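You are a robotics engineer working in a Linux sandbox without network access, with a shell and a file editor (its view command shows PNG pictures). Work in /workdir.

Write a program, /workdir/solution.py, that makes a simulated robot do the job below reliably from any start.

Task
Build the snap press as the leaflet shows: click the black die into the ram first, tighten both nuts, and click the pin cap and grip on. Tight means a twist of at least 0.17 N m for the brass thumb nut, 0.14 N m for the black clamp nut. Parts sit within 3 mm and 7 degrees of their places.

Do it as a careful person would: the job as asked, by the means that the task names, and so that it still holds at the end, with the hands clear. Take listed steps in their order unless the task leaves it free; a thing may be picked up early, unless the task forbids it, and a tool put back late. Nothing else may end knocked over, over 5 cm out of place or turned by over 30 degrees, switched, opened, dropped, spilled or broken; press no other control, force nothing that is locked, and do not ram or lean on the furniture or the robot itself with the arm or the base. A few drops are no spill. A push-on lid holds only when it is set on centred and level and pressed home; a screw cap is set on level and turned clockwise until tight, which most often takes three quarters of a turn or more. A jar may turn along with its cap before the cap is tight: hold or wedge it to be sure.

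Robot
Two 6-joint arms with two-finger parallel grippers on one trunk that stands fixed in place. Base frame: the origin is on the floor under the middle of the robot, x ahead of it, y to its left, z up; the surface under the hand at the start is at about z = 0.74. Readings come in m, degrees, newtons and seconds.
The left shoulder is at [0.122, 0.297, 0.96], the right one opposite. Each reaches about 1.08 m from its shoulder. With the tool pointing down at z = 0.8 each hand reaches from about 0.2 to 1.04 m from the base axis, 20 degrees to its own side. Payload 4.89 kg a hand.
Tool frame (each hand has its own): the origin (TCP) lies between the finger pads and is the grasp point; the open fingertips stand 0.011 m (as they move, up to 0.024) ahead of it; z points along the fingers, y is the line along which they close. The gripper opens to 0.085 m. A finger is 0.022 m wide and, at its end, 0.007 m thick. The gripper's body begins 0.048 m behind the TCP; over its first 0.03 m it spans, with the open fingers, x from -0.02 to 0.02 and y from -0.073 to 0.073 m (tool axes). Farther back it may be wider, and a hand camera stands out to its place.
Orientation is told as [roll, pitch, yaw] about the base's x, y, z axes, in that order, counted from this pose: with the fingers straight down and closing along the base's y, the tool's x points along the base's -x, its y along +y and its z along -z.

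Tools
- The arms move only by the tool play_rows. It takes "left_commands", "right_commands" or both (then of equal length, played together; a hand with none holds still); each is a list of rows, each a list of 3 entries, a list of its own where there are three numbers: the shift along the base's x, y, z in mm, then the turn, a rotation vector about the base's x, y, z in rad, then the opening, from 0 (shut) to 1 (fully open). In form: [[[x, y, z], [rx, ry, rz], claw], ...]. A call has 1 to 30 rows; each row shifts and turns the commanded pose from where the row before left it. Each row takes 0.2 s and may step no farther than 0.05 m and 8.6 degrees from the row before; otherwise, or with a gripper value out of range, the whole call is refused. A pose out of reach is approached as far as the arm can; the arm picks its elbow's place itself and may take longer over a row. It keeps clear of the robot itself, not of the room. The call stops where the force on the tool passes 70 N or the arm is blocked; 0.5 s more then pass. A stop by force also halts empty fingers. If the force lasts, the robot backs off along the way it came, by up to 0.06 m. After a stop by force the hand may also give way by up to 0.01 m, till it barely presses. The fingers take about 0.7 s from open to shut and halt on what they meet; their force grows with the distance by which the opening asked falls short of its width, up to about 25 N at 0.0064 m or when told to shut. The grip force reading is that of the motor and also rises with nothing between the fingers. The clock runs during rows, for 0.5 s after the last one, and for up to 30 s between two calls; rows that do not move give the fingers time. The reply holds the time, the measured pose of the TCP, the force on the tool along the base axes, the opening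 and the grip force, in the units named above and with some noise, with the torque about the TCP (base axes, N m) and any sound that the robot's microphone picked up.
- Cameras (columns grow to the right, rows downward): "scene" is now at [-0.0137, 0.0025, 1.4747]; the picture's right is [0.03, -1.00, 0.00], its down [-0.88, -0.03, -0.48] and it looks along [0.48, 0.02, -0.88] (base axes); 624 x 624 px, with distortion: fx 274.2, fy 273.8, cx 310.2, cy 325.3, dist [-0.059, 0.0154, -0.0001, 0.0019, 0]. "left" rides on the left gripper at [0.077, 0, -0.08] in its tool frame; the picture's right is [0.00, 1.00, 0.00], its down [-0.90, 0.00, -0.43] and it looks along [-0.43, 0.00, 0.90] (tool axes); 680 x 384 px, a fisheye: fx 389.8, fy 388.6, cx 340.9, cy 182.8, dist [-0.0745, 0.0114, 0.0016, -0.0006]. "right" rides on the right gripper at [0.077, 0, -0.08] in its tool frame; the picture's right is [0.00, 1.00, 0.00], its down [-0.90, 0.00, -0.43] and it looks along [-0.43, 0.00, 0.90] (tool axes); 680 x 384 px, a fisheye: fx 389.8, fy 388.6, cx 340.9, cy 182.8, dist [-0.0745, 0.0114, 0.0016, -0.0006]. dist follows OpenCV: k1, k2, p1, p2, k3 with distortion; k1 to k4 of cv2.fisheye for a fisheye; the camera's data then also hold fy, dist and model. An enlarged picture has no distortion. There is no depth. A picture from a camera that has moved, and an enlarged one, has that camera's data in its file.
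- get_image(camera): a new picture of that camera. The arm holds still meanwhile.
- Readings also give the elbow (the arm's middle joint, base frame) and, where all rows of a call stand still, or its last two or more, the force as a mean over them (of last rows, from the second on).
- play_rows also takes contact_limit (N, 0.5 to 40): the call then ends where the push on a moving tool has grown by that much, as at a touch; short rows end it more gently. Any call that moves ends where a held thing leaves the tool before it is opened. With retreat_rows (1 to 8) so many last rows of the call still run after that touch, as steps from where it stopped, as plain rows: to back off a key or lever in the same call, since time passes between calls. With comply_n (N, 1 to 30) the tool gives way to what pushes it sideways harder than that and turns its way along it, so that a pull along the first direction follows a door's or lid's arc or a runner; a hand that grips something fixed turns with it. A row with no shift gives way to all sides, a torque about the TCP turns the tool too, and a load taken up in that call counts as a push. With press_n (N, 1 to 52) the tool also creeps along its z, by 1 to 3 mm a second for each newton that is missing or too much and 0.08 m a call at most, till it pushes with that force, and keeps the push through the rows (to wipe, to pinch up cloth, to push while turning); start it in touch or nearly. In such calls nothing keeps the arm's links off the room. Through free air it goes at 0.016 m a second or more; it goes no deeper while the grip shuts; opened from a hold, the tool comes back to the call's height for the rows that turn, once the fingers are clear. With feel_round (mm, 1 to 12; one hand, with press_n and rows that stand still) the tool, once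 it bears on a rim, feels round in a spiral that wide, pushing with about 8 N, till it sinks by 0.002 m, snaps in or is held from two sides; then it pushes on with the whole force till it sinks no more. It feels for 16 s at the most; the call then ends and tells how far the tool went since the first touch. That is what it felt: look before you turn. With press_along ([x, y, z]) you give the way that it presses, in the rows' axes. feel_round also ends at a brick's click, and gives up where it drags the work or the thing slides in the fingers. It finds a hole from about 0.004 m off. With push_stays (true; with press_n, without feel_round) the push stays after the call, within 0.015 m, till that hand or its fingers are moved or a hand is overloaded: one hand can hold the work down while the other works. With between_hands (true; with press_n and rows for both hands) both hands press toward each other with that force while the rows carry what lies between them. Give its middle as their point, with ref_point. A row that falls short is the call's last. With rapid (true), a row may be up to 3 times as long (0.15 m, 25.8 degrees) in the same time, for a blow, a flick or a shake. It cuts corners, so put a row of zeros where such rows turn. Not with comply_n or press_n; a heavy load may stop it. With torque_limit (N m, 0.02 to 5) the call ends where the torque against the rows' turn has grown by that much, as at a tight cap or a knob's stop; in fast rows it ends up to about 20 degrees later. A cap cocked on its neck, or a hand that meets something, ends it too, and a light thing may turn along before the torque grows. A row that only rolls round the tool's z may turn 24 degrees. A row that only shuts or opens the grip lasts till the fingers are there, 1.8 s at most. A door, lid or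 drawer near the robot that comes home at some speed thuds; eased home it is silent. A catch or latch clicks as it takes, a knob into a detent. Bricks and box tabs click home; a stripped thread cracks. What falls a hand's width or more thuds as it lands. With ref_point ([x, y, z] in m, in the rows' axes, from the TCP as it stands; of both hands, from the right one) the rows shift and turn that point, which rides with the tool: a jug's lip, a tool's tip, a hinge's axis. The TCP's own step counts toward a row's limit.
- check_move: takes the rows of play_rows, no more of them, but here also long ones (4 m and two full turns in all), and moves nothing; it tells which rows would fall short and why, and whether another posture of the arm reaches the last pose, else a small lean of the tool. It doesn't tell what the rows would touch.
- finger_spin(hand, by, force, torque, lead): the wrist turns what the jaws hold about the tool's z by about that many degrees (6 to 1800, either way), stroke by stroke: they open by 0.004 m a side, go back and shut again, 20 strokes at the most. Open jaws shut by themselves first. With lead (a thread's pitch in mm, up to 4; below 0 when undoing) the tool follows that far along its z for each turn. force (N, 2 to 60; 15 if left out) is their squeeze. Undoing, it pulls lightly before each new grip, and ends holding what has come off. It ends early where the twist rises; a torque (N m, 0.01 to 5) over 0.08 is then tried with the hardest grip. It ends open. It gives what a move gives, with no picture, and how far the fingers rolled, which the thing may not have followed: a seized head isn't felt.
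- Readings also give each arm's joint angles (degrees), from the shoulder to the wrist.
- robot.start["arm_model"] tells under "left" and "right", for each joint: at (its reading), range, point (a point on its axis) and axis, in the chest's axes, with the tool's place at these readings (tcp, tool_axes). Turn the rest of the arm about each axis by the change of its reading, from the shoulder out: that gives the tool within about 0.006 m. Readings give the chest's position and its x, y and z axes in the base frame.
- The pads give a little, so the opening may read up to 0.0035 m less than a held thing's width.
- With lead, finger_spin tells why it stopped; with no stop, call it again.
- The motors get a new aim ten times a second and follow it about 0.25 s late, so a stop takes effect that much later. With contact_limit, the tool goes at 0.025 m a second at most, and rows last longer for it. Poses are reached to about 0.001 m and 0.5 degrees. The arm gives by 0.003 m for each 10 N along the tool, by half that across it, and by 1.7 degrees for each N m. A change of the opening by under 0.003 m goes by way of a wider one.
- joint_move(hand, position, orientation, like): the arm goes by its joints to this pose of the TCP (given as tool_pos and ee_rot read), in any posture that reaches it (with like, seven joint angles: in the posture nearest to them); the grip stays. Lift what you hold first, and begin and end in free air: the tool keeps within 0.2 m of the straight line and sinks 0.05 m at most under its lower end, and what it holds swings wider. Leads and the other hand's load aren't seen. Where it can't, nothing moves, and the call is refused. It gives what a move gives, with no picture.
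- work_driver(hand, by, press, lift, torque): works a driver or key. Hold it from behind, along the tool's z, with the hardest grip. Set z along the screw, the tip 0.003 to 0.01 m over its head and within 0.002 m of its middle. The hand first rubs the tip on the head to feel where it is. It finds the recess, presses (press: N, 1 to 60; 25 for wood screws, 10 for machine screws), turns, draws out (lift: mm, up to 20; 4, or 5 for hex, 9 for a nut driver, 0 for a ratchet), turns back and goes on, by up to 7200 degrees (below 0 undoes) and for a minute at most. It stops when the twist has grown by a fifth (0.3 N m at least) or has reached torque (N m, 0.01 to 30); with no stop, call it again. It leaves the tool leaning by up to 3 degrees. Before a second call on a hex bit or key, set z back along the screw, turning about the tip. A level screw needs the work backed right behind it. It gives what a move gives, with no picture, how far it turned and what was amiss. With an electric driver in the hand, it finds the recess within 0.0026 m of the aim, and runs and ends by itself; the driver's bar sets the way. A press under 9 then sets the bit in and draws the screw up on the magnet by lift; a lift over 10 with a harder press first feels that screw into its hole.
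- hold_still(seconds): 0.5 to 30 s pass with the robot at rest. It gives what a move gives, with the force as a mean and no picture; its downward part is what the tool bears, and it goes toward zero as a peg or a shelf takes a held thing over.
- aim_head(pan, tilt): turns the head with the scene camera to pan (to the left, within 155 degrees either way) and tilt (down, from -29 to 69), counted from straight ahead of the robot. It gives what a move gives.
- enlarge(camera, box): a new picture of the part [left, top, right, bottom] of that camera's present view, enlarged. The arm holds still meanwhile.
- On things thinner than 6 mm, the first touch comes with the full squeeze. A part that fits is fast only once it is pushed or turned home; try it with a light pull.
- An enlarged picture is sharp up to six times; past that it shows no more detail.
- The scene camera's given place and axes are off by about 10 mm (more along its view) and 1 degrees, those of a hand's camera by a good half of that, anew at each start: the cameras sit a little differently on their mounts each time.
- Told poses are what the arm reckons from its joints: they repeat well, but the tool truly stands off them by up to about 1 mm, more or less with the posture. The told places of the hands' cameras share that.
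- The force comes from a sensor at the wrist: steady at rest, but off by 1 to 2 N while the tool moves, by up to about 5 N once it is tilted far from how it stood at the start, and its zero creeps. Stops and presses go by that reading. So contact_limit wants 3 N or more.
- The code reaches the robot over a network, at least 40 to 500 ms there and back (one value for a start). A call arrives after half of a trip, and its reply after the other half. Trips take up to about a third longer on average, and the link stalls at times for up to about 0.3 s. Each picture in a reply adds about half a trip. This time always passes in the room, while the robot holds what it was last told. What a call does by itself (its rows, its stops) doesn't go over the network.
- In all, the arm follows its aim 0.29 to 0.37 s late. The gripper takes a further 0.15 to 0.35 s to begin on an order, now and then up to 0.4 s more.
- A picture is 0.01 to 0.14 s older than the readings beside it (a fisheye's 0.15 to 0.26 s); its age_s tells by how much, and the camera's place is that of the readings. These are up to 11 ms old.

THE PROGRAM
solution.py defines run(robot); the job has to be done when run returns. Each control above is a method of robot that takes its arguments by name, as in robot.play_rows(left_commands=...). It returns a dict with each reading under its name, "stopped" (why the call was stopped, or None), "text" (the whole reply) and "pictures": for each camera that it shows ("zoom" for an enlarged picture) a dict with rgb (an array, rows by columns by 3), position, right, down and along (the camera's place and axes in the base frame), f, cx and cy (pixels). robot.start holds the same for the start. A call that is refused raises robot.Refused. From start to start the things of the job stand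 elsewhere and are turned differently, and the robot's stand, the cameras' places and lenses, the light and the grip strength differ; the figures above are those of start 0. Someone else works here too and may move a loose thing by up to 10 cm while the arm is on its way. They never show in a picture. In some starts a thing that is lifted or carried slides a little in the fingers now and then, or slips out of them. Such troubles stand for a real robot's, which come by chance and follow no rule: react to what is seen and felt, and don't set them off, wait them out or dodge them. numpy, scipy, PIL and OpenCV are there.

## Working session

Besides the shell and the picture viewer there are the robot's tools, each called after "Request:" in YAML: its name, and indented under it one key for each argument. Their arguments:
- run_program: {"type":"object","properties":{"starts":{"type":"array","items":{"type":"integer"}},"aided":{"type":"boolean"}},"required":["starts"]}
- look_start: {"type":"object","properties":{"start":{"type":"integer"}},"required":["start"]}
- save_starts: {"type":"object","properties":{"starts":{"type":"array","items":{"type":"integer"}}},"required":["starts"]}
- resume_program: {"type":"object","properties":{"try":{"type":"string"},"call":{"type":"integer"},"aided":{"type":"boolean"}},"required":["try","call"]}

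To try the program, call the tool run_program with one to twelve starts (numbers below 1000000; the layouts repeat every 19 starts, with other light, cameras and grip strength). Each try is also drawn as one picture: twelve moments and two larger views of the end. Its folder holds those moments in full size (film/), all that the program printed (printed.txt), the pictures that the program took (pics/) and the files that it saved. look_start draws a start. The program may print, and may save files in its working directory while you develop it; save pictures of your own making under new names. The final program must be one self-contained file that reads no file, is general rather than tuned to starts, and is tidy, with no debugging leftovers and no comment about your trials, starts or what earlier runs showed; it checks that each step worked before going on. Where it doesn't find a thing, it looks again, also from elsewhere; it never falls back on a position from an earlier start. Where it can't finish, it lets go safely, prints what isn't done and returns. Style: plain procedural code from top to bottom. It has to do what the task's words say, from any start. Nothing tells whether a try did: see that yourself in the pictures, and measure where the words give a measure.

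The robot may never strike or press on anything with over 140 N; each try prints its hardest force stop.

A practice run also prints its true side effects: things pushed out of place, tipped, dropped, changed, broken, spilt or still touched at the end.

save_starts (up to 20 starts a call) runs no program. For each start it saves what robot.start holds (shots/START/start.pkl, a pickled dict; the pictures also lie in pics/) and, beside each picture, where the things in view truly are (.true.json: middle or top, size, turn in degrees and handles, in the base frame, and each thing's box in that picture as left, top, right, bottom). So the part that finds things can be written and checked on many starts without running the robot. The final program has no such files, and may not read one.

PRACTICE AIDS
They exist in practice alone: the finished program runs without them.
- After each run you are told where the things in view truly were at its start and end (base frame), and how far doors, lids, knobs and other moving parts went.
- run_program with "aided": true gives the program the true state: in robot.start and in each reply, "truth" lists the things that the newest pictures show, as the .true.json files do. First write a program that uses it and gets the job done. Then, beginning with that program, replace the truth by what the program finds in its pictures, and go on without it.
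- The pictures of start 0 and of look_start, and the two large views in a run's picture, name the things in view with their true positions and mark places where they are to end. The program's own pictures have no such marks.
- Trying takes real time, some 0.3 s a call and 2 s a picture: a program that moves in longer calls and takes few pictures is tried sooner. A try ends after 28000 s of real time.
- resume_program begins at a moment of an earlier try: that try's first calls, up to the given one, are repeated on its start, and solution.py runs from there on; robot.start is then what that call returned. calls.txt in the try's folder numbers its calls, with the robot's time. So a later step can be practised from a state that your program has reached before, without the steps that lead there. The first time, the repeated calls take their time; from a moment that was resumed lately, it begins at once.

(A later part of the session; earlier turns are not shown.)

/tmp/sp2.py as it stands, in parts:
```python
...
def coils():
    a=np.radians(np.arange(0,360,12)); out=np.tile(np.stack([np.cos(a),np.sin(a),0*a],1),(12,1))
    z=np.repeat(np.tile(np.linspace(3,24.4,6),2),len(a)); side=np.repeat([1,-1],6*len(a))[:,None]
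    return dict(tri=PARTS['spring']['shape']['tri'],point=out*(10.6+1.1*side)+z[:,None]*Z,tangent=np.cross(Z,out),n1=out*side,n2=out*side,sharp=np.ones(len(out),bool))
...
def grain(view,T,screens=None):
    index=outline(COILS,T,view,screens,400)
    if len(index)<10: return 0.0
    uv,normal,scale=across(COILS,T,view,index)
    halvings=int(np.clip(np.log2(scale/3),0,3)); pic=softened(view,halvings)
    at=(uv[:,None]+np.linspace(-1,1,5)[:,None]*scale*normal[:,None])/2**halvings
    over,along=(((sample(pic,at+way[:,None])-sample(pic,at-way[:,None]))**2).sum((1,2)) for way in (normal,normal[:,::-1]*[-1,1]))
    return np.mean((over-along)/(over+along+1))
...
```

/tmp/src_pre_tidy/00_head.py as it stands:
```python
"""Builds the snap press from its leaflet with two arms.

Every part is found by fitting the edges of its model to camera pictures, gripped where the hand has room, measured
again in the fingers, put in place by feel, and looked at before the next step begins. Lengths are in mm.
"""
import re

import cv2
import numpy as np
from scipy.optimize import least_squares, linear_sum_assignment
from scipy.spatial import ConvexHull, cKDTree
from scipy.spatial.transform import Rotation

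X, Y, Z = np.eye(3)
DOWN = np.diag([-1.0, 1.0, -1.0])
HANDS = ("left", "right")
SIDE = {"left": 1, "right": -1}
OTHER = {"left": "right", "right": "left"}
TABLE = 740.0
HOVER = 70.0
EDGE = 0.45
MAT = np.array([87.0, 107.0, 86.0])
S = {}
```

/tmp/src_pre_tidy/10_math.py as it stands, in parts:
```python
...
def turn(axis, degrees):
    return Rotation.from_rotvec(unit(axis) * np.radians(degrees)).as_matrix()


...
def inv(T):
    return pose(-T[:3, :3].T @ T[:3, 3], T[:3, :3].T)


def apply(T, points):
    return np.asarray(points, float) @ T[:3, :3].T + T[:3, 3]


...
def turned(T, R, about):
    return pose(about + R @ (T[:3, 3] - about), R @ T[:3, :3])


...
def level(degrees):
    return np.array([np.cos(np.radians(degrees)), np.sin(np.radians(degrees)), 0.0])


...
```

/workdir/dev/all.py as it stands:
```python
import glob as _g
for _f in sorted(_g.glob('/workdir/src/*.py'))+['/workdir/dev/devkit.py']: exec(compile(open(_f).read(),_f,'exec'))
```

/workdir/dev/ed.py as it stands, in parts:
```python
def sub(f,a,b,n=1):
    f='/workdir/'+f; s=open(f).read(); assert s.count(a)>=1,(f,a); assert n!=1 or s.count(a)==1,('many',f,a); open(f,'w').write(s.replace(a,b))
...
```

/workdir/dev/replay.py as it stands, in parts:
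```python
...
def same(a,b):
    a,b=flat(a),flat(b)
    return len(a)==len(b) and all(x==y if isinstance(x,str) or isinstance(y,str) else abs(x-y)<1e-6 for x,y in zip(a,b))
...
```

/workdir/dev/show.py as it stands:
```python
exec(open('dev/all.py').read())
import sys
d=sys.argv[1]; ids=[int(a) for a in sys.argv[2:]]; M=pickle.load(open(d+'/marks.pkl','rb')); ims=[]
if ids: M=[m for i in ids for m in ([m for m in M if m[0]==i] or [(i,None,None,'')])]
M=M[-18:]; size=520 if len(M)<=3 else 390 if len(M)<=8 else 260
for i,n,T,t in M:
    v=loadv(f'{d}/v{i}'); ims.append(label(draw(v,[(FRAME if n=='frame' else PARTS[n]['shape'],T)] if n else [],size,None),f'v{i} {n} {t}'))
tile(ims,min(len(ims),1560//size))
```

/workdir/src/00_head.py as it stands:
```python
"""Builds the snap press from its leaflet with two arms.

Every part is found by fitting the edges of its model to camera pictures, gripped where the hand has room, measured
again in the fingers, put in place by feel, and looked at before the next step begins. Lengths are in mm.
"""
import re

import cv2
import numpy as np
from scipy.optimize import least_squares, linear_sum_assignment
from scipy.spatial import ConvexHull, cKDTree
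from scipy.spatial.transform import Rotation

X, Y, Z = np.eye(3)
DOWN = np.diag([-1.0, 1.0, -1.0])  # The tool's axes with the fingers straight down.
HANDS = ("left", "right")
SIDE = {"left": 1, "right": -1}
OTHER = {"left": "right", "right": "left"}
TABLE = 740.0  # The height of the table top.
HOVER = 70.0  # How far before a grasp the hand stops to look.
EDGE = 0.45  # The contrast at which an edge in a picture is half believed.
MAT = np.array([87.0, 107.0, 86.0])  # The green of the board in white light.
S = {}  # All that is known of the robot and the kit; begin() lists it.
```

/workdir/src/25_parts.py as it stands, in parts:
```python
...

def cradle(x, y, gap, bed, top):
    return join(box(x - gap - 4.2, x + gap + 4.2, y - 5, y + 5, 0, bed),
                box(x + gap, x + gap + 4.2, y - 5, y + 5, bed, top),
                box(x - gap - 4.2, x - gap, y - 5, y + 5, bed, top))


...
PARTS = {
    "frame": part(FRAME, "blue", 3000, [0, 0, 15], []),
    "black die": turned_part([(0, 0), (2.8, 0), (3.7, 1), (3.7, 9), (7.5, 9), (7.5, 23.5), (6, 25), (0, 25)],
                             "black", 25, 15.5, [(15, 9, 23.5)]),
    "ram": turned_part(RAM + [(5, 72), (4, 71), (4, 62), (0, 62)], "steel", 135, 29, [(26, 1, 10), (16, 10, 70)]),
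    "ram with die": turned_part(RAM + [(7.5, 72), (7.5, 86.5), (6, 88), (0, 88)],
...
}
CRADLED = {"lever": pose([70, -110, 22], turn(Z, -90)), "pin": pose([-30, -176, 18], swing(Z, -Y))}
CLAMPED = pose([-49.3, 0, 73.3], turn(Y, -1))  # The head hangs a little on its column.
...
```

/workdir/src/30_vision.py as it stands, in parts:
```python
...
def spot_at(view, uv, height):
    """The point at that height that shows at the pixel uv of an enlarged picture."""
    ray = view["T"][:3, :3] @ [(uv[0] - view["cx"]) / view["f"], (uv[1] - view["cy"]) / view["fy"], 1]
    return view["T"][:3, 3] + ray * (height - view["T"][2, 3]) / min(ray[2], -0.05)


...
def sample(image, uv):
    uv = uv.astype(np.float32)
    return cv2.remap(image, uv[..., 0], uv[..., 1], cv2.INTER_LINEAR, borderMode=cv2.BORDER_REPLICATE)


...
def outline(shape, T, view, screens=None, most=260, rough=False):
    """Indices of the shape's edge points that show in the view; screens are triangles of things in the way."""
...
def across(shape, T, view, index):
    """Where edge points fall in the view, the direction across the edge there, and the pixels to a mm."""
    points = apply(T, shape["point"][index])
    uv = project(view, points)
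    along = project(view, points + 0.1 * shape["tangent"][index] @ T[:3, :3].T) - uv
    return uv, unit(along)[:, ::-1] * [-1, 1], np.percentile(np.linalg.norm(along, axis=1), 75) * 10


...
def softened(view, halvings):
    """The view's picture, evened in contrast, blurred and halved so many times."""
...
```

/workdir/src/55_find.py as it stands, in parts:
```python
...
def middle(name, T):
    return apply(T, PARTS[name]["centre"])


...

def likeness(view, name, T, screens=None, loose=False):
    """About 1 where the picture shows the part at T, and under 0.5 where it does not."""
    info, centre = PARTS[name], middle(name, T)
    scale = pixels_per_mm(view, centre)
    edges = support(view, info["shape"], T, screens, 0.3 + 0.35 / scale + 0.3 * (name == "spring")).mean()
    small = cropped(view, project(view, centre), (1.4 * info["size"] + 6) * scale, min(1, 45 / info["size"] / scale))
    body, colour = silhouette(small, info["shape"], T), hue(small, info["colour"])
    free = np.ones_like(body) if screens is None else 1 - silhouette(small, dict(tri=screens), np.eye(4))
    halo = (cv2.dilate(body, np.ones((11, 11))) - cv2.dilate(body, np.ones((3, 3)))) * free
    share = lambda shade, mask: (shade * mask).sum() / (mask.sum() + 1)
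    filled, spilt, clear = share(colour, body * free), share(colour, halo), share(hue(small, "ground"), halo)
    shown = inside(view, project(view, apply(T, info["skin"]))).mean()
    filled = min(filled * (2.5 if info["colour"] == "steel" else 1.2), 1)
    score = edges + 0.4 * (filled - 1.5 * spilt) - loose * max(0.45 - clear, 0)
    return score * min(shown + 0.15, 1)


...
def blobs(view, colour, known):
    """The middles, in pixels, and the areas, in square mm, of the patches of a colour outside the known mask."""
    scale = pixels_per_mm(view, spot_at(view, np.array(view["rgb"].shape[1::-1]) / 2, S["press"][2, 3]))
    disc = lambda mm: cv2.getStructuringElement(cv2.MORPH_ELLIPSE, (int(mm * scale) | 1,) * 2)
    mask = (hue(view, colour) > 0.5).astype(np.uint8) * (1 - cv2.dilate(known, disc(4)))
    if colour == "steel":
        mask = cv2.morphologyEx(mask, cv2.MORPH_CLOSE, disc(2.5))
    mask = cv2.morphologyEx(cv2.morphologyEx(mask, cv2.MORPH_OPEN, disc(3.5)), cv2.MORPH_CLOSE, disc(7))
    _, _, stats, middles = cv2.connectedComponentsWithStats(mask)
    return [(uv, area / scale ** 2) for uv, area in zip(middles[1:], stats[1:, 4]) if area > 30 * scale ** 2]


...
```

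```bash
cd /workdir && python3 dev/show.py runs/052_start209 87 88 89 91 93 && grep -n "v8[5-9]\|v9[0-5]" runs/052_start209/log.txt | cut -c1-220; cat dev/trace.py
```

```text
152:  [544 1179s] in hand pin v85 l 0.84 mid [-17.38  -0.13  17.4 ] d [-0.05 -0.05 -0.03] [-0.   -0.11  0.03] op 8.0 Fz -0.3 tool [-0.52 -0.28  0.05]
153:  [555 1195s] loose pin v86 l 0.92 moved 1.2 [0.39 0.55 0.07] at [-154.39 -148.26    3.59] tilt 80.3
155:  [558 1198s] loose pin v87 l 0.83 moved 5.2 [-0.64 -1.82 -0.1 ] at [-155.5  -150.95    7.81] tilt 86.7
156:  [564 1206s] in hand pin v88 l 0.82 mid [11.21 -0.1  26.32] d [ 0.29 -0.1   0.46] [ 0.01 -0.98 -0.02] op 19.8 Fz 0.0 tool [-0.19 -0.19  0.1 ]
158:  [567 1212s] in hand pin v89 l 0.87 mid [11.03 -0.64 26.6 ] d [-0.18 -0.54  0.28] [-0.24 -0.88  0.35] op 19.8 Fz -0.8 tool [-0.51  0.71  0.1 ]
159:  [568 1212s] sight head v90 s 0.69 n 187 d seat [-1.24  0.61  0.02] [-0.01 -0.01  0.01]
183:  [637 1314s] in hand pin v91 l 0.86 mid [10.82 -1.26 27.13] d [-0.22 -0.62  0.53] [-0.19 -1.63  0.25] op 19.8 Fz -0.6 tool [-0.38  0.27 -0.32]
184:  [638 1314s] sight head v92 s 0.55 n 178 d seat [0.04 2.03 0.03] [-0.04  0.01 -0.54]
208:  [697 1405s] in hand pin v93 l 0.98 mid [ 8.98 -1.08 26.82] d [-1.83  0.18 -0.31] [  0.18 -13.53  -0.22] op 19.5 Fz 0.0 tool [-0.12 -0.31  0.14]
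209:  [707 1420s] loose pin v94 l 1.03 moved 0.7 [-0.48  0.13 -0.03] at [-154.11 -299.51    3.52] tilt 80.3
211:  [710 1424s] loose pin v95 l 0.94 moved 0.3 [0.2  0.18 0.01] at [-153.92 -299.31    3.53] tilt 80.3
# ---- tracing
LOG=dict(calls=0,views=0,marks=[],verbose=False)
_order,_close_view,_plan,_likeness,_look_in_hand,_look_at_loose=order,close_view,plan,likeness,look_in_hand,look_at_loose
def say(*a): print(*a,flush=True); open('log.txt','a').write(' '.join(str(x) for x in a)+'\n')
def note(*a): open('log.txt','a').write(f"  [{LOG['calls']} {S['reading']['clock']:.0f}s] "+' '.join(str(x) for x in a)+'\n')
def local(T): return apply(inv(S['press']),T[:3,3])
def order(name,**k):
    LOG['calls']+=1
    r=_order(name,**k)
    if name=='check_move' and 'fall short' in r['text']: note('check_move',r['text'][-230:].replace('\n',' '))
    if name not in('enlarge','get_image','check_move','aim_head') and (r['stopped'] or r.get('heard') or (set(k)-{'left_commands','right_commands','torque_limit','seconds'} and k.get('contact_limit')!=7)):
        h=LOG['hand']=k.get('hand') or ('left' if 'left_commands' in k else 'right' if 'right_commands' in k else LOG.get('hand','right'))
        note(name,h,{a:b for a,b in k.items() if 'commands' not in a and a!='hand'},'at',local(tool(h)),'F',force_on(h),'M',np.array(r[h+'_torque']),'op %.1f'%opening_of(h),
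             {a:str(b)[:50 if a=='stopped' else 200] for a,b in r.items() if b and not a.startswith(('left','right','chest','head','stopped ')) and a not in('text','pictures','truth','clock')})
    return r
def close_view(*a,**k):
    v=_close_view(*a,**k); LOG['views']+=1; v['id']=LOG['views']; keep(f"v{v['id']}",v); LOG['view']=v; return v
def mark(name,T,text=''):
    LOG['marks'].append((LOG['view']['id'],name,T,text)); pickle.dump(LOG['marks'],open('marks.pkl','wb'))
def plan(name,*a):
    t=time.time(); r=_plan(name,*a); note('plan',name,r and (r[0],round(angle(r[2][:3,2],-Z)),round(angle(r[3][:3,2],-Z)),'last' if r[4] else 'stop'),'%.1fs'%(time.time()-t)); return r
def look_in_hand(h):
    n,H=S['held'][h]; ok=_look_in_hand(h)
    if ok:
        v=LOG['view']; H2=S['held'][h][1]; l=_likeness(v,n,v['tool']@H2,finger_mesh(h,v['tool']))
        note('in hand',n,'v%d'%v['id'],'l %.2f'%l,'mid',middle(n,H2),'d',middle(n,H2)-middle(n,H),np.degrees(rotvec(H2[:3,:3]@H[:3,:3].T)),'op %.1f'%opening_of(h),'Fz %.1f'%force_on(h)[2],'tool',(inv(tool(h))@v['tool'])[:3,3]); mark(n,v['tool']@H2,'held %.2f'%l)
    else: say('LOST',n,opening_of(h))
    return ok
def look_at_loose(h,n):
    old=S['at'][n]; d=_look_at_loose(h,n); v=LOG['view']; T=S['at'][n]; l=_likeness(v,n,T,screens_for(v,n))
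    note('loose',n,'v%d'%v['id'],'l %.2f'%l,'moved %.1f'%d,middle(n,T)-middle(n,old),'at',local(T),'tilt %.1f'%angle(T[:3,2],Z)); mark(n,T,'loose %.2f'%l); return d
def checkpoint(name):
    order('hold_still',seconds=0.5); S['log']=(LOG['calls'],LOG['views']); dump(name); say('==',name,'call',LOG['calls'],'t %.0f'%S['reading']['clock'])
def restore(robot,path):
    S.clear(); S.update(pickle.load(open(path,'rb'))); S.update(robot=robot,reading=robot.start); LOG['calls'],LOG['views']=S['log']; S['stand']=surface(STAND,20); S.setdefault('idle',{}); S.setdefault('barred',[]); S.setdefault('taken',{}); S.setdefault('clicked',False); S.setdefault('looks',0)

_play=play
def play(hand,path,*a,**k):
    r=_play(hand,path,*a,**k)
    if LOG['verbose']: note('play',hand,'off',tool(hand)[:3,3]-path[-1][:3,3],np.degrees(rotvec(tool(hand)[:3,:3]@path[-1][:3,:3].T)),'F',force_on(hand),'op %.1f'%opening_of(hand))
    return r
_sight,_slide_in,_vantage=sight,slide_in,vantage
def vantage(h,n,hover):
    T=_vantage(h,n,hover); note('vantage',n,(T-hover)[:3,3],'tool z',hover[:3,2],'x',hover[:3,0]); return T
def sight(h,n):
    on=SEATS[n][0]; old=pose_of(on); T=_sight(h,n); v=LOG['view']; s=support(v,PARTS[on]['shape'],T,screens_for(v,on))
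    note('sight',on,'v%d'%v['id'],'s %.2f n %d'%(s.mean(),len(s)),'d seat',(seat_of(n,T)[0]-seat_of(n,old)[0])[:3,3],np.degrees(rotvec(T[:3,:3]@old[:3,:3].T))); mark(on,T,'sight %.2f'%s.mean()); return T
def slide_in(h,seat,*a,**k):
    r=_slide_in(h,seat,*a,**k); n,H=S['held'][h]; note('slid',n,r,'off',(tool(h)@H-seat)[:3,3],'origin',local(tool(h)@H),'load',force_on(h)-S['idle'][h]); return r
install.__defaults__=(slide_in,None,None)
_confirm,_pinch_round,_line_up_eye,_fit=confirm,pinch_round,line_up_eye,fit
def confirm(h,n):
    seat=seat_of(n)[0]; old=S['at'][n]; k=LOG['views']+1
    try: _confirm(h,n)
    finally:
        v=loadv('v%d'%k); T=S['at'].get(n,old); s=support(v,PARTS[n]['shape'],T,screens_for(v,n),0.5); LOG['view']=v
        note('confirm',n,'v%d'%k,'s %.2f n %d'%(s.mean(),len(s)),local(T),'off seat',middle(n,T)-middle(n,seat),'tilt %.1f'%angle(T[:3,2],seat[:3,2]),'yaw %.1f'%wrap(heading(T[:3,0])-heading(seat[:3,0]))); mark(n,T,'confirm')
_move_both=move_both
def move_both(by):
    _move_both(by); LOG.setdefault('pinch',[]).append('/'.join('%.0f,%.0f'%tuple((force_on(h)-S['idle'][h])@S['press'][:3,:2]*[-SIDE[h],SIDE[h]]) for h in HANDS))
def pinch_round(*a):
    LOG['pinch']=[]; r=_pinch_round(*a); note('pinch',a,'%.3f'%r,*LOG['pinch']); return r
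def fit(views,n,T,*a,**k):
    U=_fit(views,n,T,*a,**k)
    if LOG.get('fits'): note('  fit',n,'v%d'%views[0]['id'],local(U),'d',(U-T)[:3,3],np.degrees(rotvec(U[:3,:3]@T[:3,:3].T))); mark(n,U,'fit')
    return U
def line_up_eye():
    LOG['fits']=True
    try: _line_up_eye()
    finally: LOG['fits']=False
def shot(h,n,T=None):
    T=S['at'][n] if T is None else T; v=close_view(h,box_of(n,T,12)); sc=screens_for(v,n); U=fit([v],n,T,[1.5,1.5,1.5,2,2,2],(3,2,1.4,1,.7,.5),sc)
    note('shot',n,'v%d'%v['id'],'l %.2f'%_likeness(v,n,U,sc),local(U),'d',(U-T)[:3,3],np.degrees(rotvec(U[:3,:3]@T[:3,:3].T))); mark(n,U,'shot'); return U
def stereo(hand,names,at=(-20,0,120),dist=230,ways=((-80,50),(-30,45),(0,20))):
    views=[]
    for yaw,slant in ways:
        if travel(hand,viewpoint(hand,apply(S['press'],at),dist,SIDE[hand]*yaw,slant)):
            views.append(close_view(hand,np.vstack([box_of(n,S['at'][n],5) for n in names])))
            for n in names:
                v=views[-1]; T=fit([v],n,S['at'][n],[1.5,1.5,1.5,2,2,2],(3,2,1.4,1,.7,.5),screens_for(v,n)); note('  one',n,local(T),np.degrees(rotvec(T[:3,:3]@seat_of(n)[0][:3,:3].T))); mark(n,T,'stereo')
    for n in names:
        T0=S['at'][n]; c=pose(middle(n,T0)); moved=lambda x:nudged(c,x)@inv(c)@T0
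        T=moved(adjust(lambda x:[(v,PARTS[n]['shape'],moved(x),screens_for(v,n)) for v in views],[2,2,2,.03,.03,.03],(3,2,1.4,1,.7,.5)))
        note('stereo',n,local(T),np.degrees(rotvec(T[:3,:3]@seat_of(n)[0][:3,:3].T))); S['at'][n]=T
_push_home=push_home
def push_home(h,W,way,push):
    k=LOG['calls']; r=_push_home(h,W,way,push); note('push','short %.1f'%r,'calls',LOG['calls']-k,'aside',(tool(h)-W)[:3,3]+r*way,'load',force_on(h)-S['idle'][h]); return r
_get_to,_make_room,_lay_aside=get_to,make_room,lay_aside
def get_to(h,g):
    r=_get_to(h,g)
    if not r: note('NOWAY',h,local(g),g[:3,2]); S['goal']=(h,g); dump('noway%d'%LOG['calls'])
    return r
def make_room(n,h):
    note('ROOM',n,local(S['at'][n])); dump('room%d'%LOG['calls']); return _make_room(n,h)
def lay_aside(h):
    if S['held'][h]: note('ASIDE',S['held'][h][0])
    return _lay_aside(h)
```

View /workdir/pics/a.png

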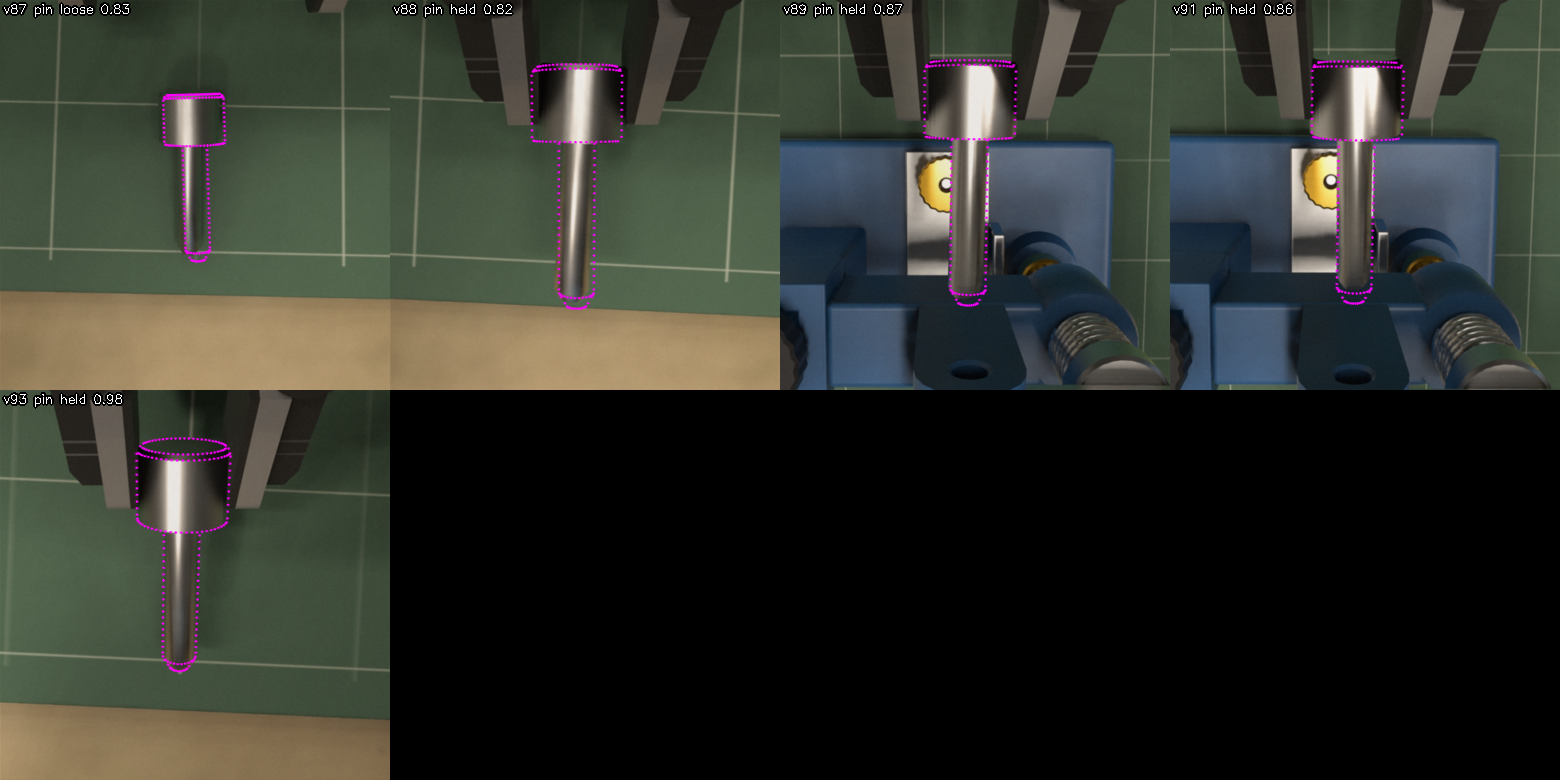

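```bash
cd /workdir && cat /tmp/sp1.py; cat dev/ed.py; cat src/40_arm.py | sed -n 1,140p
```

```text
exec(open('/workdir/dev/why.py').read())
d='/workdir/runs/052_start213'; load(d+'/step8.state'); v=loadv(d+'/v63')
old=[m for m in pickle.load(open(d+'/marks.pkl','rb')) if m[0]==62][0][2]
S['at']['spring']=old; S['reading']['right_opening']=0.0494
_fl=fit_loose
def fit_loose(*a):
    r=_fl(*a); print('  fit',round(angle(a[2][:3,2],Z)),round(heading(a[2][:3,2])),a[3],'->',round(r[0],2),round(angle(r[1][:3,2],Z)),round(heading(r[1][:3,2])),local(pose(middle('spring',r[1])))); return r
_scan=scan
def scan(*a):
    r=_scan(*a); print([(round(float(s),2),round(angle(T[:3,2],Z)),round(heading(T[:3,2]))) for s,T,_ in r]); return r
close_view=lambda *a:v
print(look_at_loose('right','spring'),S['at']['spring'])
def sub(f,a,b,n=1):
    f='/workdir/'+f; s=open(f).read(); assert s.count(a)>=1,(f,a); assert n!=1 or s.count(a)==1,('many',f,a); open(f,'w').write(s.replace(a,b))
import re
def swap(F,name,new):
    s=open(F).read(); m=re.search(r'^def %s\(.*?(?=^\n\n(?:def |# ---|[A-Z]+ = )|\Z)'%name,s,re.S|re.M); open(F,'w').write(s[:m.start()]+new.lstrip('\n')+s[m.end():])
# ---------------------------------------------------------------- the arms and the room they need

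def arm_sizes(model, chest):
    """The place of an arm's base and the lengths of its links."""
    point, axis = np.array(model["point"]) * 1000, np.array(model["axis"])
    span = lambda i, j: np.linalg.norm(np.cross(point[j] - point[i], axis[1]))
    return dict(base=point[0] + chest, aside=abs((point[5] - point[0]) @ axis[1]), upper=span(1, 3), fore=span(3, 4),
                wrist=np.linalg.norm(point[6] - point[5] - axis[6] * ((point[6] - point[5]) @ axis[6])),
                tool=abs((np.array(model["tcp"]) * 1000 - point[5]) @ axis[6]))


def posture(hand, T):
    """For tool poses (..., 4, 4): the degrees the joints have to spare, the last one's angle, and balls on the arm."""
    arm, mirror = S["arm"][hand], np.array([1, -SIDE[hand], 1])
    x, z = T[..., :3, 0] * mirror, T[..., :3, 2] * mirror
    w = (T[..., :3, 3] - arm["base"]) * mirror - arm["tool"] * z
    far = np.hypot(w[..., 0], w[..., 1])
    pan = np.arctan2(w[..., 1], w[..., 0]) - np.arcsin(np.minimum(arm["aside"] / far, 1))
    out = np.stack([np.cos(pan), np.sin(pan), 0 * pan], -1)
    n = np.cross(Z, out)
    a = unit(np.cross(n, z))
    w1 = w + arm["wrist"] * a - arm["aside"] * n
    reach = np.linalg.norm(w1, axis=-1)
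    upper, fore = arm["upper"], arm["fore"]
    elbow = np.arccos(np.clip((reach ** 2 - upper ** 2 - fore ** 2) / (2 * upper * fore), -1, 1))
    lift = np.arctan2((w1 * out).sum(-1), w1[..., 2]) - np.arctan2(fore * np.sin(elbow), upper + fore * np.cos(elbow))
    last = np.degrees(np.arctan2((np.cross(a, x) * z).sum(-1), (a * x).sum(-1)))
    nod = wrap(np.degrees(np.arctan2((z * out).sum(-1), z[..., 2]) - lift - elbow) - 45)
    twist = np.degrees(np.arcsin((z * n).sum(-1)))
    spare = np.min([np.degrees(elbow) - 16, 158 - np.degrees(elbow), nod + 135, 70 - twist, twist + 56, 172 - abs(last),
                    (far - arm["aside"] - 25) / 2, np.degrees(lift) + 50], axis=0)
    bend = upper * (np.sin(lift)[..., None] * out + np.cos(lift)[..., None] * Z)
    balls = [w + 55 * z, w, w + 50 * a, w + 100 * a, w1 + 65 * n, w1, 0.85 * w1 + 0.15 * bend, 0.7 * w1 + 0.3 * bend]
    balls = np.stack(balls, -2) * mirror + arm["base"]
    trunk = np.linalg.norm(balls[..., :2], axis=-1).min(-1)
    shoulder = np.linalg.norm(balls[..., :2] - S["arm"][OTHER[hand]]["base"][:2], axis=-1).min(-1)
    return np.min([spare, (trunk - 135) / 2, (shoulder - 305) / 2], axis=0), last, balls


def tip(opening):
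    """How far the fingertips stand ahead of the TCP."""
    return np.sqrt(57.15 ** 2 - (opening / 2 - 5.1) ** 2) - 32.6


def gripper(opening):
    """Boxes (low, high corners) round the half of the gripper with y > 0; the first one is the pad."""
    g, t = opening / 2, tip(opening)
    return np.array([[[-11, g, t - 37.5], [11, g + 7, t]],
                     [[-9.5, g, t - 34], [9.5, g + 14, t - 6]],
                     [[-14, g, t - 42], [14, g + 17, t - 33]],
                     [[-17, g, t - 56], [17, min(g + 39, 77), t - 41]],
                     [[-20, min(g, 12), -50], [20, min(g + 48, 77), t - 55]],
                     [[-20, 0, -96], [20, min(g + 58, 75), -48]],
                     [[-38, 0, -150], [38, 38, -100]],
                     [[-57, 0, -122], [-28, 18, -80]],
                     [[38, 0, -130], [64, 10, -108]],
                     [[60, 0, -118], [101, 22, -81]]])


def finger_mesh(hand, T):
    """Triangles round the fingers with the tool at T, to tell what they hide."""
    boxes = gripper(max(opening_of(hand), S["width"][hand]) + 0.4)[:6]
    sides = [box(low[0], high[0], *sorted(side * np.array([low[1], high[1]])), low[2], high[2])
             for low, high in boxes for side in (1, -1)]
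    return apply(T, join(*sides)["tri"])


def corners(low, high):
    return np.stack([np.where([i & 1, i & 2, i & 4], high, low) for i in range(8)], -2).reshape(-1, 3)


def box_gap(points, low, high):
    """The least distance from any of the points to any of the boxes."""
    if not len(points):
        return 99.0
    gap = np.maximum(np.maximum(low[:, None] - points, points - high[:, None]), 0)
    return np.sqrt(np.einsum("bpi,bpi->bp", gap, gap).min())


def floor(points, rim=1):
    """The height of the board, or of the table beside it, under the points."""
    local = apply(inv(S["press"]), points)
    return S["press"][2, 3] - 9.0 * ((abs(local[..., 0] + 30) > 140 + rim) | (abs(local[..., 1]) > 430 + rim))


def headroom(T, opening, count):
    """How far the gripper's first count boxes, or all but its pads, are above the floor, for poses (..., 4, 4)."""
    boxes = gripper(opening)[:count] if count else gripper(opening)[1:]
    points = corners(boxes[:, 0], boxes[:, 1])
    points = np.vstack([points, points * [1, -1, 1]]) @ np.swapaxes(T[..., :3, :3], -1, -2) + T[..., None, :3, 3]
    return (points[..., 2] - floor(points)).min(-1)


def arm_cloud(hand, T, opening):
    """Points on the gripper and the wrist with the tool at T, and on what the hand holds."""
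    ticks = [[np.linspace(a, b, int((b - a) / 12) + 2) for a, b in zip(low, high)] for low, high in gripper(opening)]
    half = np.vstack([np.stack(np.meshgrid(*axes), -1).reshape(-1, 3) for axes in ticks])
    balls = posture(hand, T)[2][:, None] + 55 * unit(np.random.default_rng(0).normal(size=(80, 3)))
    load = [apply(T @ H, PARTS[name]["cloud"]) for name, H in filter(None, [S["held"][hand]])]
    return np.vstack([apply(T, half), apply(T, half * [1, -1, 1]), balls.reshape(-1, 3)] + load)


def obstacles(*but, hand=None):
    """Points on all that stands on the table, but for the named parts, and on a hand (by default the busy one)."""
    clouds = [apply(S["press"], S["fixed"]), S["stand"]] + [apply(T, S["paper"]) for T in S["leaflets"]]
    clouds += [arm_cloud(h, tool(h), opening_of(h)) for h in filter(None, [hand or S["busy"]])]
    return np.vstack(clouds + [apply(T, PARTS[name]["cloud"]) for name, T in S["at"].items() if name not in but])


def clearance(hand, T, opening, cloud, load=None):
    """The least gap between the cloud and the gripper, the wrist and a load (a part's name, its pose in the tool)."""
    local = apply(inv(T), cloud)
    local = local[(np.abs(local - [20, 0, -55]) < [115, 110, 130]).all(1)]
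    local[:, 1] = np.abs(local[:, 1])
    boxes = gripper(opening)
    gap = box_gap(local, boxes[:, 0], boxes[:, 1])
    balls = posture(hand, T)[2]
    tall = cloud[cloud[:, 2] > balls[:, 2].min() - 95][::3]
    gap = min(gap, box_gap(tall, balls, balls) - 62 if len(tall) else 99, balls[:, 2].min() - S["press"][2, 3] - 62)
    if load:
        shape, P = PARTS[load[0]], T @ load[1]
        lowest = apply(P, corners(shape["low"], shape["high"]))[:, 2].min() - S["press"][2, 3]
        gap = min(gap, lowest, box_gap(apply(inv(P), cloud), shape["low"][None], shape["high"][None]))
    return gap


# ---------------------------------------------------------------- moving

def order(name, **arguments):
    """Calls one of the robot's controls, and keeps its readings and what was last heard of a latch."""
    reply = getattr(S["robot"], name)(**arguments)
    if "left_tool_pos" in reply:
        S["reading"] = reply
    for sound in re.findall("snap|pop", str(reply.get("heard"))):
        S["clicked"] = sound == "snap"
    return reply


def tool(hand):
    roll_pitch_yaw = Rotation.from_euler("xyz", S["reading"][hand + "_ee_rot"], degrees=True)
```

```bash
cd /workdir && sed -n 140,400p src/40_arm.py
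```

```text
    roll_pitch_yaw = Rotation.from_euler("xyz", S["reading"][hand + "_ee_rot"], degrees=True)
    return pose(np.array(S["reading"][hand + "_tool_pos"]) * 1000, roll_pitch_yaw.as_matrix() @ DOWN)


def opening_of(hand):
    return S["reading"][hand + "_opening"] * 1000


def force_on(hand):
    return np.array(S["reading"].get(hand + "_mean force", S["reading"][hand + "_ft_force"]), float)


def rows_along(hand, path, stride=np.inf, twist=np.inf):
    """The rows that lead the tool through the poses, by steps of at most stride mm and twist degrees."""
    rows, last = [], S["aim"][hand]
    for T in path:
        shift, spin = T[:3, 3].round(1) - last[:3, 3].round(1), rotvec(T[:3, :3] @ last[:3, :3].T)
        n = int(max(np.linalg.norm(shift) / stride, np.degrees(np.linalg.norm(spin)) / twist)) + 1
        steps = np.diff(np.outer(np.arange(n + 1) / n, shift).round(1), axis=0).round(1)
        rows += [[step.tolist(), (spin / n).tolist(), S["claw"][hand] / 85] for step in steps]
        last = T
    return rows


def play(hand, path, stride=45, twist=8.4, rest=1, **options):
    """Moves the tool through the poses and stays there for rest rows; returns the last reply."""
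    rows = rows_along(hand, path + path[-1:] * rest, stride, twist)
    for i in range(0, len(rows), 30):
        reply = order("play_rows", **{hand + "_commands": rows[i:i + 30]}, **options)
        if reply["stopped"]:
            break
    S["aim"][hand] = tool(hand) if reply["stopped"] else path[-1]
    return reply


def set_claw(hand, opening):
    S["claw"][hand] = float(np.clip(opening, 0, 85))
    return play(hand, [S["aim"][hand]], rest=0)


def shift_by(hand, by, stride=15, **options):
    return play(hand, [shifted(S["aim"][hand], by)], stride, **options)


def move_both(by):
    """Shifts both tools at once, each by its own step, and lets them come to rest."""
    goals = {hand: shifted(S["aim"][hand], by[hand]) for hand in HANDS}
    reply = order("play_rows", **{hand + "_commands": rows_along(hand, [goals[hand]] * 3) for hand in HANDS})
    S["aim"] = {hand: tool(hand) for hand in HANDS} if reply["stopped"] else goals


def settle(hand, goal, way):
    """Brings the held part to where the tool pose goal puts it, coming to it along the way that it is to go on."""
    name, H = S["held"][hand]
    for _ in range(3):
        play(hand, [shifted(goal, -3 * way), shifted(goal, -1.5 * way), goal], stride=10, twist=3, rest=2)
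        S["aim"][hand] = tool(hand)
        if np.linalg.norm(np.cross(box_of(name, tool(hand) @ H) - box_of(name, goal @ H), way), axis=1).max() < 0.5:
            break


def between(hand, A, B, long_way, bowed):
    """Poses from A to B, with the tool's lean and its turn about the vertical changing evenly."""
    lean = [rotvec(swing(-Z, T[:3, 2])) for T in (A, B)]
    yaw = [heading(-Rotation.from_rotvec(-v).apply(T[:3, 0])) for v, T in zip(lean, (A, B))]
    sweep = wrap(yaw[1] - yaw[0])
    sweep -= 360 * np.sign(sweep) * long_way
    base = S["arm"][hand]["base"]
    a, b = A[:3, 3] - base, B[:3, 3] - base
    n = int(max(np.linalg.norm(b - a) / 30, abs(sweep) / 16, np.degrees(np.linalg.norm(lean[1] - lean[0])) / 8)) + 1
    path = []
    for s in np.arange(1, n + 1) / n:
        place = a + s * (b - a)
        if bowed:
            far = (1 - s) * np.hypot(*a[:2]) + s * np.hypot(*b[:2])
            place = far * level(heading(a) + s * wrap(heading(b) - heading(a))) + place[2] * Z
        tilt = Rotation.from_rotvec(lean[0] + s * (lean[1] - lean[0])).as_matrix()
        path.append(pose(base + place, tilt @ turn(Z, yaw[0] + s * sweep) @ DOWN))
    return path


def reachable(hand, path):
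    """Asks the robot whether the arm gets along the path without meeting the robot itself."""
    kept = [path[i] for i in np.unique(np.linspace(len(path) - 1, 0, min(len(path), 24)).astype(int))]
    try:
        return "fall short" not in order("check_move", **{hand + "_commands": rows_along(hand, kept)})["text"]
    except S["robot"].Refused:
        return False


def column(T, a, b):
    """T at heights from a, which is left out, to b."""
    return [shifted(T, (h - T[2, 3]) * Z) for h in np.linspace(a, b, int(abs(b - a) / 30 + 0.999) + 1)[1:]]


def routes(hand, goal, cloud):
    """Clear ways from here to the goal, the plainest first: straight up or down, across, and straight down or up."""
    start, load = S["aim"][hand], S["held"][hand]
    opening, (low, top) = max(S["claw"][hand], opening_of(hand)), sorted([start[2, 3], goal[2, 3]])
    gap = lambda T, load=load: clearance(hand, T, opening, cloud, load)
    for height in [top, *np.arange(top + 22, S["press"][2, 3] + 420, 22), *np.arange(top - 40, low, -40)]:
        A, B = shifted(start, (height - start[2, 3]) * Z), shifted(goal, (height - goal[2, 3]) * Z)
        first, last = column(start, start[2, 3], height), column(goal, height, goal[2, 3])
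        free = [A] + first * bool(height < start[2, 3]) + last * bool(height < goal[2, 3])
        margin = 14 if first or last else min(14, gap(A) - 1, gap(B) - 1)
        for long_way, bowed in ((0, 0), (1, 0), (0, 1), (1, 1)):
            over = between(hand, A, B, long_way, bowed)
            spare, roll, _ = posture(hand, np.array([start] + first + over + last))
            if spare[1:].min() < min(-2, spare[0] - 1) or np.abs(np.diff(roll)).max() > 90:
                continue
            if all(gap(T) >= max(margin, 3) for T in free + over) and all(gap(T, None) > 0.5 for T in first + last):
                yield first + [A] * bool(first) + over + [B] * bool(last) + last
                break


def travel(hand, goal):
    """Takes the hand to the goal, clear of everything; False if there is no way."""
    load = S["held"][hand]
    cloud = obstacles(hand=OTHER[hand])
    for _, path in zip(range(3), routes(hand, goal, cloud)):
        if reachable(hand, path):
            for leg in (path, [goal]):
                stopped = play(hand, leg, stride=32 if load else 45, rest=2)["stopped"]
                S["aim"][hand], miss = tool(hand), np.linalg.norm(tool(hand)[:3, 3] - goal[:3, 3])
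                if stopped or miss > 20:
                    break
                if miss < 5:
                    return True
            raise RuntimeError(f"the {hand} hand stopped on its way: {stopped or 'it fell short'}")
    return False


def edge_away(hand):
    """Moves a hand that is hemmed in a little way, to where it has most room; False if it cannot."""
    start, cloud, opening = S["aim"][hand], obstacles(hand=OTHER[hand]), max(S["claw"][hand], opening_of(hand))
    room = lambda T: min(clearance(hand, T, opening, cloud, S["held"][hand]), 10 * posture(hand, T)[0] + 20)
    best = room(start), None
    for way in [Z, -start[:3, 2]] + [unit(level(yaw) + up * Z) for yaw in range(0, 360, 45) for up in (0, 0.7)]:
        gaps = [room(shifted(start, by * way)) for by in (0, 10, 25, 45, 70)]
        if min(gaps) > min(gaps[0], 6) - 1 and gaps[-1] > best[0]:
            best = gaps[-1], way
    return best[1] is not None and not shift_by(hand, 70 * best[1], 20)["stopped"]


def get_to(hand, goal):
    """As travel, if need be after edging away or by a detour; a goal with no way to it is barred to the planner."""
    inward = unit((S["arm"][hand]["base"] - goal[:3, 3]) * [1, 1, 0])
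    detours = shifted(goal, 110 * inward + 60 * Z), pose([440, SIDE[hand] * 300, S["press"][2, 3] + 340], DOWN)
    if travel(hand, goal) or (edge_away(hand) and travel(hand, goal)):
        return True
    if any(travel(hand, T) and travel(hand, goal) for T in detours):
        return True
    S["barred"].append((hand, goal))
    return False


def can_finish(hand, goal):
    """Whether the arm gets the last bit of the way, straight to the goal; if not, the goal is barred."""
    if reachable(hand, between(hand, S["aim"][hand], goal, False, False)):
        return True
    S["barred"].append((hand, goal))
    return False


def go(hand, goal):
    if not get_to(hand, goal):
        raise RuntimeError(f"the {hand} hand finds no clear way")


def park(hand):
    """Takes a hand out of the way of the other one and of the scene camera."""
    goal = pose([480, SIDE[hand] * 690, S["press"][2, 3] + 340], DOWN)
    if hand != S["busy"] and np.linalg.norm(tool(hand)[:3, 3] - goal[:3, 3]) > 20:
        go(hand, goal)


# ---------------------------------------------------------------- taking pictures

def told_pose(picture):
    u, _, v = np.linalg.svd(np.array([picture["right"], picture["down"], picture["along"]], float).T)
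    return pose(np.array(picture["position"], float) * 1000, u @ v)


def view_of(camera, picture):
    """A picture with its camera's corrected pose and, for a hand's camera, the pose of the tool."""
    told = told_pose(picture)
    view = dict(camera=camera, rgb=picture["rgb"], told=told, T=told @ S["fix"][camera], soft=[],
                model=picture.get("model"), dist=picture.get("dist"),
                f=picture["f"], fy=picture.get("fy", picture["f"]), cx=picture["cx"] - 0.5, cy=picture["cy"] - 0.5)
    if camera in HANDS:
        off = inv(tool(camera) @ S["mount"][camera]) @ told
        S["mount"][camera] = S["mount"][camera] @ nudged(np.eye(4), 0.15 * np.r_[off[:3, 3], rotvec(off[:3, :3])])
        view["tool"] = told @ inv(S["mount"][camera])
    return view


def whole_view(camera):
    S["lens"][camera] = view_of(camera, order("get_image", camera=camera)["pictures"][camera])
    return dict(S["lens"][camera], soft=[])


def lens_at(camera, T=None):
    """The camera's whole view, without a new picture, as it is now or with the tool at T."""
    told = S["lens"][camera]["told"] if camera == "scene" else (tool(camera) if T is None else T) @ S["mount"][camera]
    return dict(S["lens"][camera], T=told @ S["fix"][camera])


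def close_view(camera, points, margin=8):
    """An enlarged picture that takes in the points."""
    lens = lens_at(camera)
    h, w = lens["rgb"].shape[:2]
    uv = project(lens, points).clip(0, [w, h])
    half = np.clip(np.ptp(uv, axis=0).max() / 2 + margin, w / 12, h / 2)
    u, v = ((uv.min(0) + uv.max(0)) / 2).clip(half, [w - half, h - half])
    left, top, size = int(u - half), int(v - half), int(2 * half)
    reply = order("enlarge", camera=camera, box=[left, top, left + size, top + size])
    return view_of(camera, reply["pictures"]["zoom"])


def viewpoint(hand, target, distance, yaw, slant):
    """The tool pose from which its camera looks at the target, heading yaw, slant degrees off the vertical."""
    mount = S["mount"][hand]
    R = turn(Z, yaw) @ turn(Y, angle(mount[:3, 2], Z) - slant) @ DOWN
    return pose(target - R @ (mount[:3, 3] + distance * mount[:3, 2]), R)


def begin(robot):
    """Sets up what is known before the first look."""
    start = robot.start
    S.clear()
    S.update(
        robot=robot,
        reading=start,                          # The newest reply with readings.
        press=pose([500, 0, TABLE + 9]),        # The pose of the frame's foot, which stands on the board.
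        at={},                                  # The pose of each part that is not in a hand.
        leaflets=[],                            # The pose of the leaflet, if one is seen.
        held=dict.fromkeys(HANDS),              # What each hand holds: its name and its pose in the tool.
        width=dict.fromkeys(HANDS, 0),          # How wide that is between the pads.
        taken={},                               # The tool's pose at which it was picked up.
        busy=None,                              # The hand that has to keep hold of something at the frame.
        idle={},                                # The force that each hand last read in free air.
        clicked=False,                          # Whether the last latch heard was taking hold.
        barred=[],                              # Hands and goals to which no way was found.
        looks=0,                                # How often a part was looked at from another side.
        grasps={},                              # The ways to hold each part.
        mat={},                                 # The colour of the board in each camera.
        fix={camera: np.eye(4) for camera in HANDS + ("scene",)})  # Each camera's true pose in its told one.
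    S["aim"] = {hand: tool(hand) for hand in HANDS}
    S["claw"] = {hand: min(opening_of(hand), 85) for hand in HANDS}
    S["arm"] = {hand: arm_sizes(start["arm_model"][hand], np.array(start["chest position"]) * 1000) for hand in HANDS}
    S["mount"] = {hand: inv(tool(hand)) @ told_pose(start["pictures"][hand]) for hand in HANDS}
    S["lens"] = {camera: view_of(camera, picture) for camera, picture in start["pictures"].items()}
    rim = BOARD["point"][BOARD["point"][:, 2] > -0.1][::2]
    S["paper"], S["stand"] = surface(LEAFLET, 14), surface(STAND, 20)
    S["fixed"] = np.vstack([surface(FRAME, 3.5), surface(FITTINGS, 3.0), rim])
```

```bash
cd /workdir && cp -r src /tmp/src_052 && cat > /tmp/p1.py <<'EOF'
exec(open('/workdir/dev/ed.py').read())
sub('src/25_parts.py','''def cradle(''','''def coils(shape):
    """Rings on the outside and the inside of the spring, which run as its wire does."""
    side, z, a = (v.reshape(-1, 1) for v in np.meshgrid([1, -1], np.linspace(3, 24.4, 6), np.arange(0, 360, 12)))
    out = np.array([level(degrees) for degrees in a.ravel()])
    return dict(tri=shape["tri"], point=out * (10.6 + 1.1 * side) + z * Z, tangent=np.cross(Z, out),
                n1=out * side, n2=out * side, sharp=np.ones(len(out), bool))


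def cradle(''')
sub('src/25_parts.py','''CRADLED = {''','''COILS = coils(PARTS["spring"]["shape"])
CRADLED = {''')
sub('src/55_find.py','''def likeness(''','''def grain(view, T, screens):
    """From -1 to 1, how well the stripes in the picture run the way of the coils of a spring at T."""
    index = outline(COILS, T, view, screens, 400)
    if len(index) < 10:
        return 0.0
    uv, normal, scale = across(COILS, T, view, index)
    halvings = int(np.clip(np.log2(scale / 3), 0, 3))
    picture = softened(view, halvings)
    at = (uv[:, None] + np.linspace(-scale, scale, 5)[:, None] * normal[:, None]) / 2 ** halvings
    change = lambda way: ((sample(picture, at + way[:, None]) - sample(picture, at - way[:, None])) ** 2).sum((1, 2))
    over, along = change(normal), change(normal[:, ::-1] * [-1, 1])
    return np.mean((over - along) / (over + along + 1))


def coil_lead(view, T, screens):
    """How much better the coils suit a spring at T than one a quarter turn over, whose outline is much the same."""
    centre = middle("spring", T)
    over = turned(T, turn(np.cross(T[:3, 2], centre - view["T"][:3, 3]), 90), centre)
    return grain(view, T, screens) - grain(view, over, screens)


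def likeness(''')
sub('src/55_find.py','''    return score * min(shown + 0.15, 1)''','''    if name == "spring" and view["camera"] in HANDS:
        score += min(coil_lead(view, T, screens) - 0.08, 0)
    return score * min(shown + 0.15, 1)''')
sub('src/55_find.py','''    return [(uv, area / scale ** 2) for uv, area in zip(middles[1:], stats[1:, 4]) if area > 30 * scale ** 2]''',
'''    spots = [(uv, area / scale ** 2) for uv, area in zip(middles[1:], stats[1:, 4]) if area > 30 * scale ** 2]
    local = lambda uv: apply(inv(S["press"]), spot_at(view, uv, S["press"][2, 3]))
    return [(uv, area) for uv, area in spots if (np.abs(local(uv)[:2]) < WORKPLACE).all()]''')
sub('src/55_find.py','''of the patches of a colour outside the known mask."""''','''of the patches of a colour outside the known mask."""''')
sub('src/00_head.py','''HOVER = ''','''WORKPLACE = 330, 660  # How far from the frame, in its x and y, a loose part is looked for.
HOVER = ''')
EOF
python3 /tmp/p1.py && python3 /tmp/sp1.py 2>&1 | tail -22
```

```text
[(0.86, 90, 180), (0.82, 90, 168), (0.81, 180, 0), (0.81, 0, 180), (0.8, 90, 0), (0.78, 90, -12), (0.78, 90, -168), (0.76, 90, -84), (0.74, 90, -96), (0.73, 90, 12), (0.72, 90, -108), (0.69, 90, -156), (0.68, 90, 156), (0.67, 90, 84), (0.67, 90, -144), (0.66, 90, 144), (0.65, 90, 96), (0.64, 90, -72), (0.64, 90, -24), (0.63, 90, 72), (0.63, 90, -120), (0.63, 90, 36), (0.62, 90, 24), (0.62, 90, -132), (0.62, 90, -60), (0.62, 90, 108), (0.61, 90, 60), (0.61, 90, -36), (0.61, 90, 120), (0.6, 90, 132), (0.58, 90, -48), (0.58, 90, 48)]
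  fit 90 180 0.2 -> 0.92 90 -180 [136.86  77.75   2.7 ]
  fit 180 0 0.2 -> 0.44 180 107 [135.49  77.17   4.11]
  fit 0 180 0.2 -> 0.54 0 75 [133.15  77.89   4.11]
  fit 90 0 0.2 -> 0.89 90 0 [136.87  77.78   2.71]
  fit 90 -84 0.2 -> 0.18 90 -91 [136.64  79.57   2.7 ]
  fit 0 12 0.2 -> 0.55 0 -25 [130.25  77.22   4.11]
  fit 0 12 7 -> 0.49 8 -148 [131.17  76.9    5.54]
31.77841667752606 [[  0.     0.     1.   711.31]
 [ -0.     1.    -0.    27.64]
 [ -1.    -0.     0.   752.13]
 [  0.     0.     0.     1.  ]]
```

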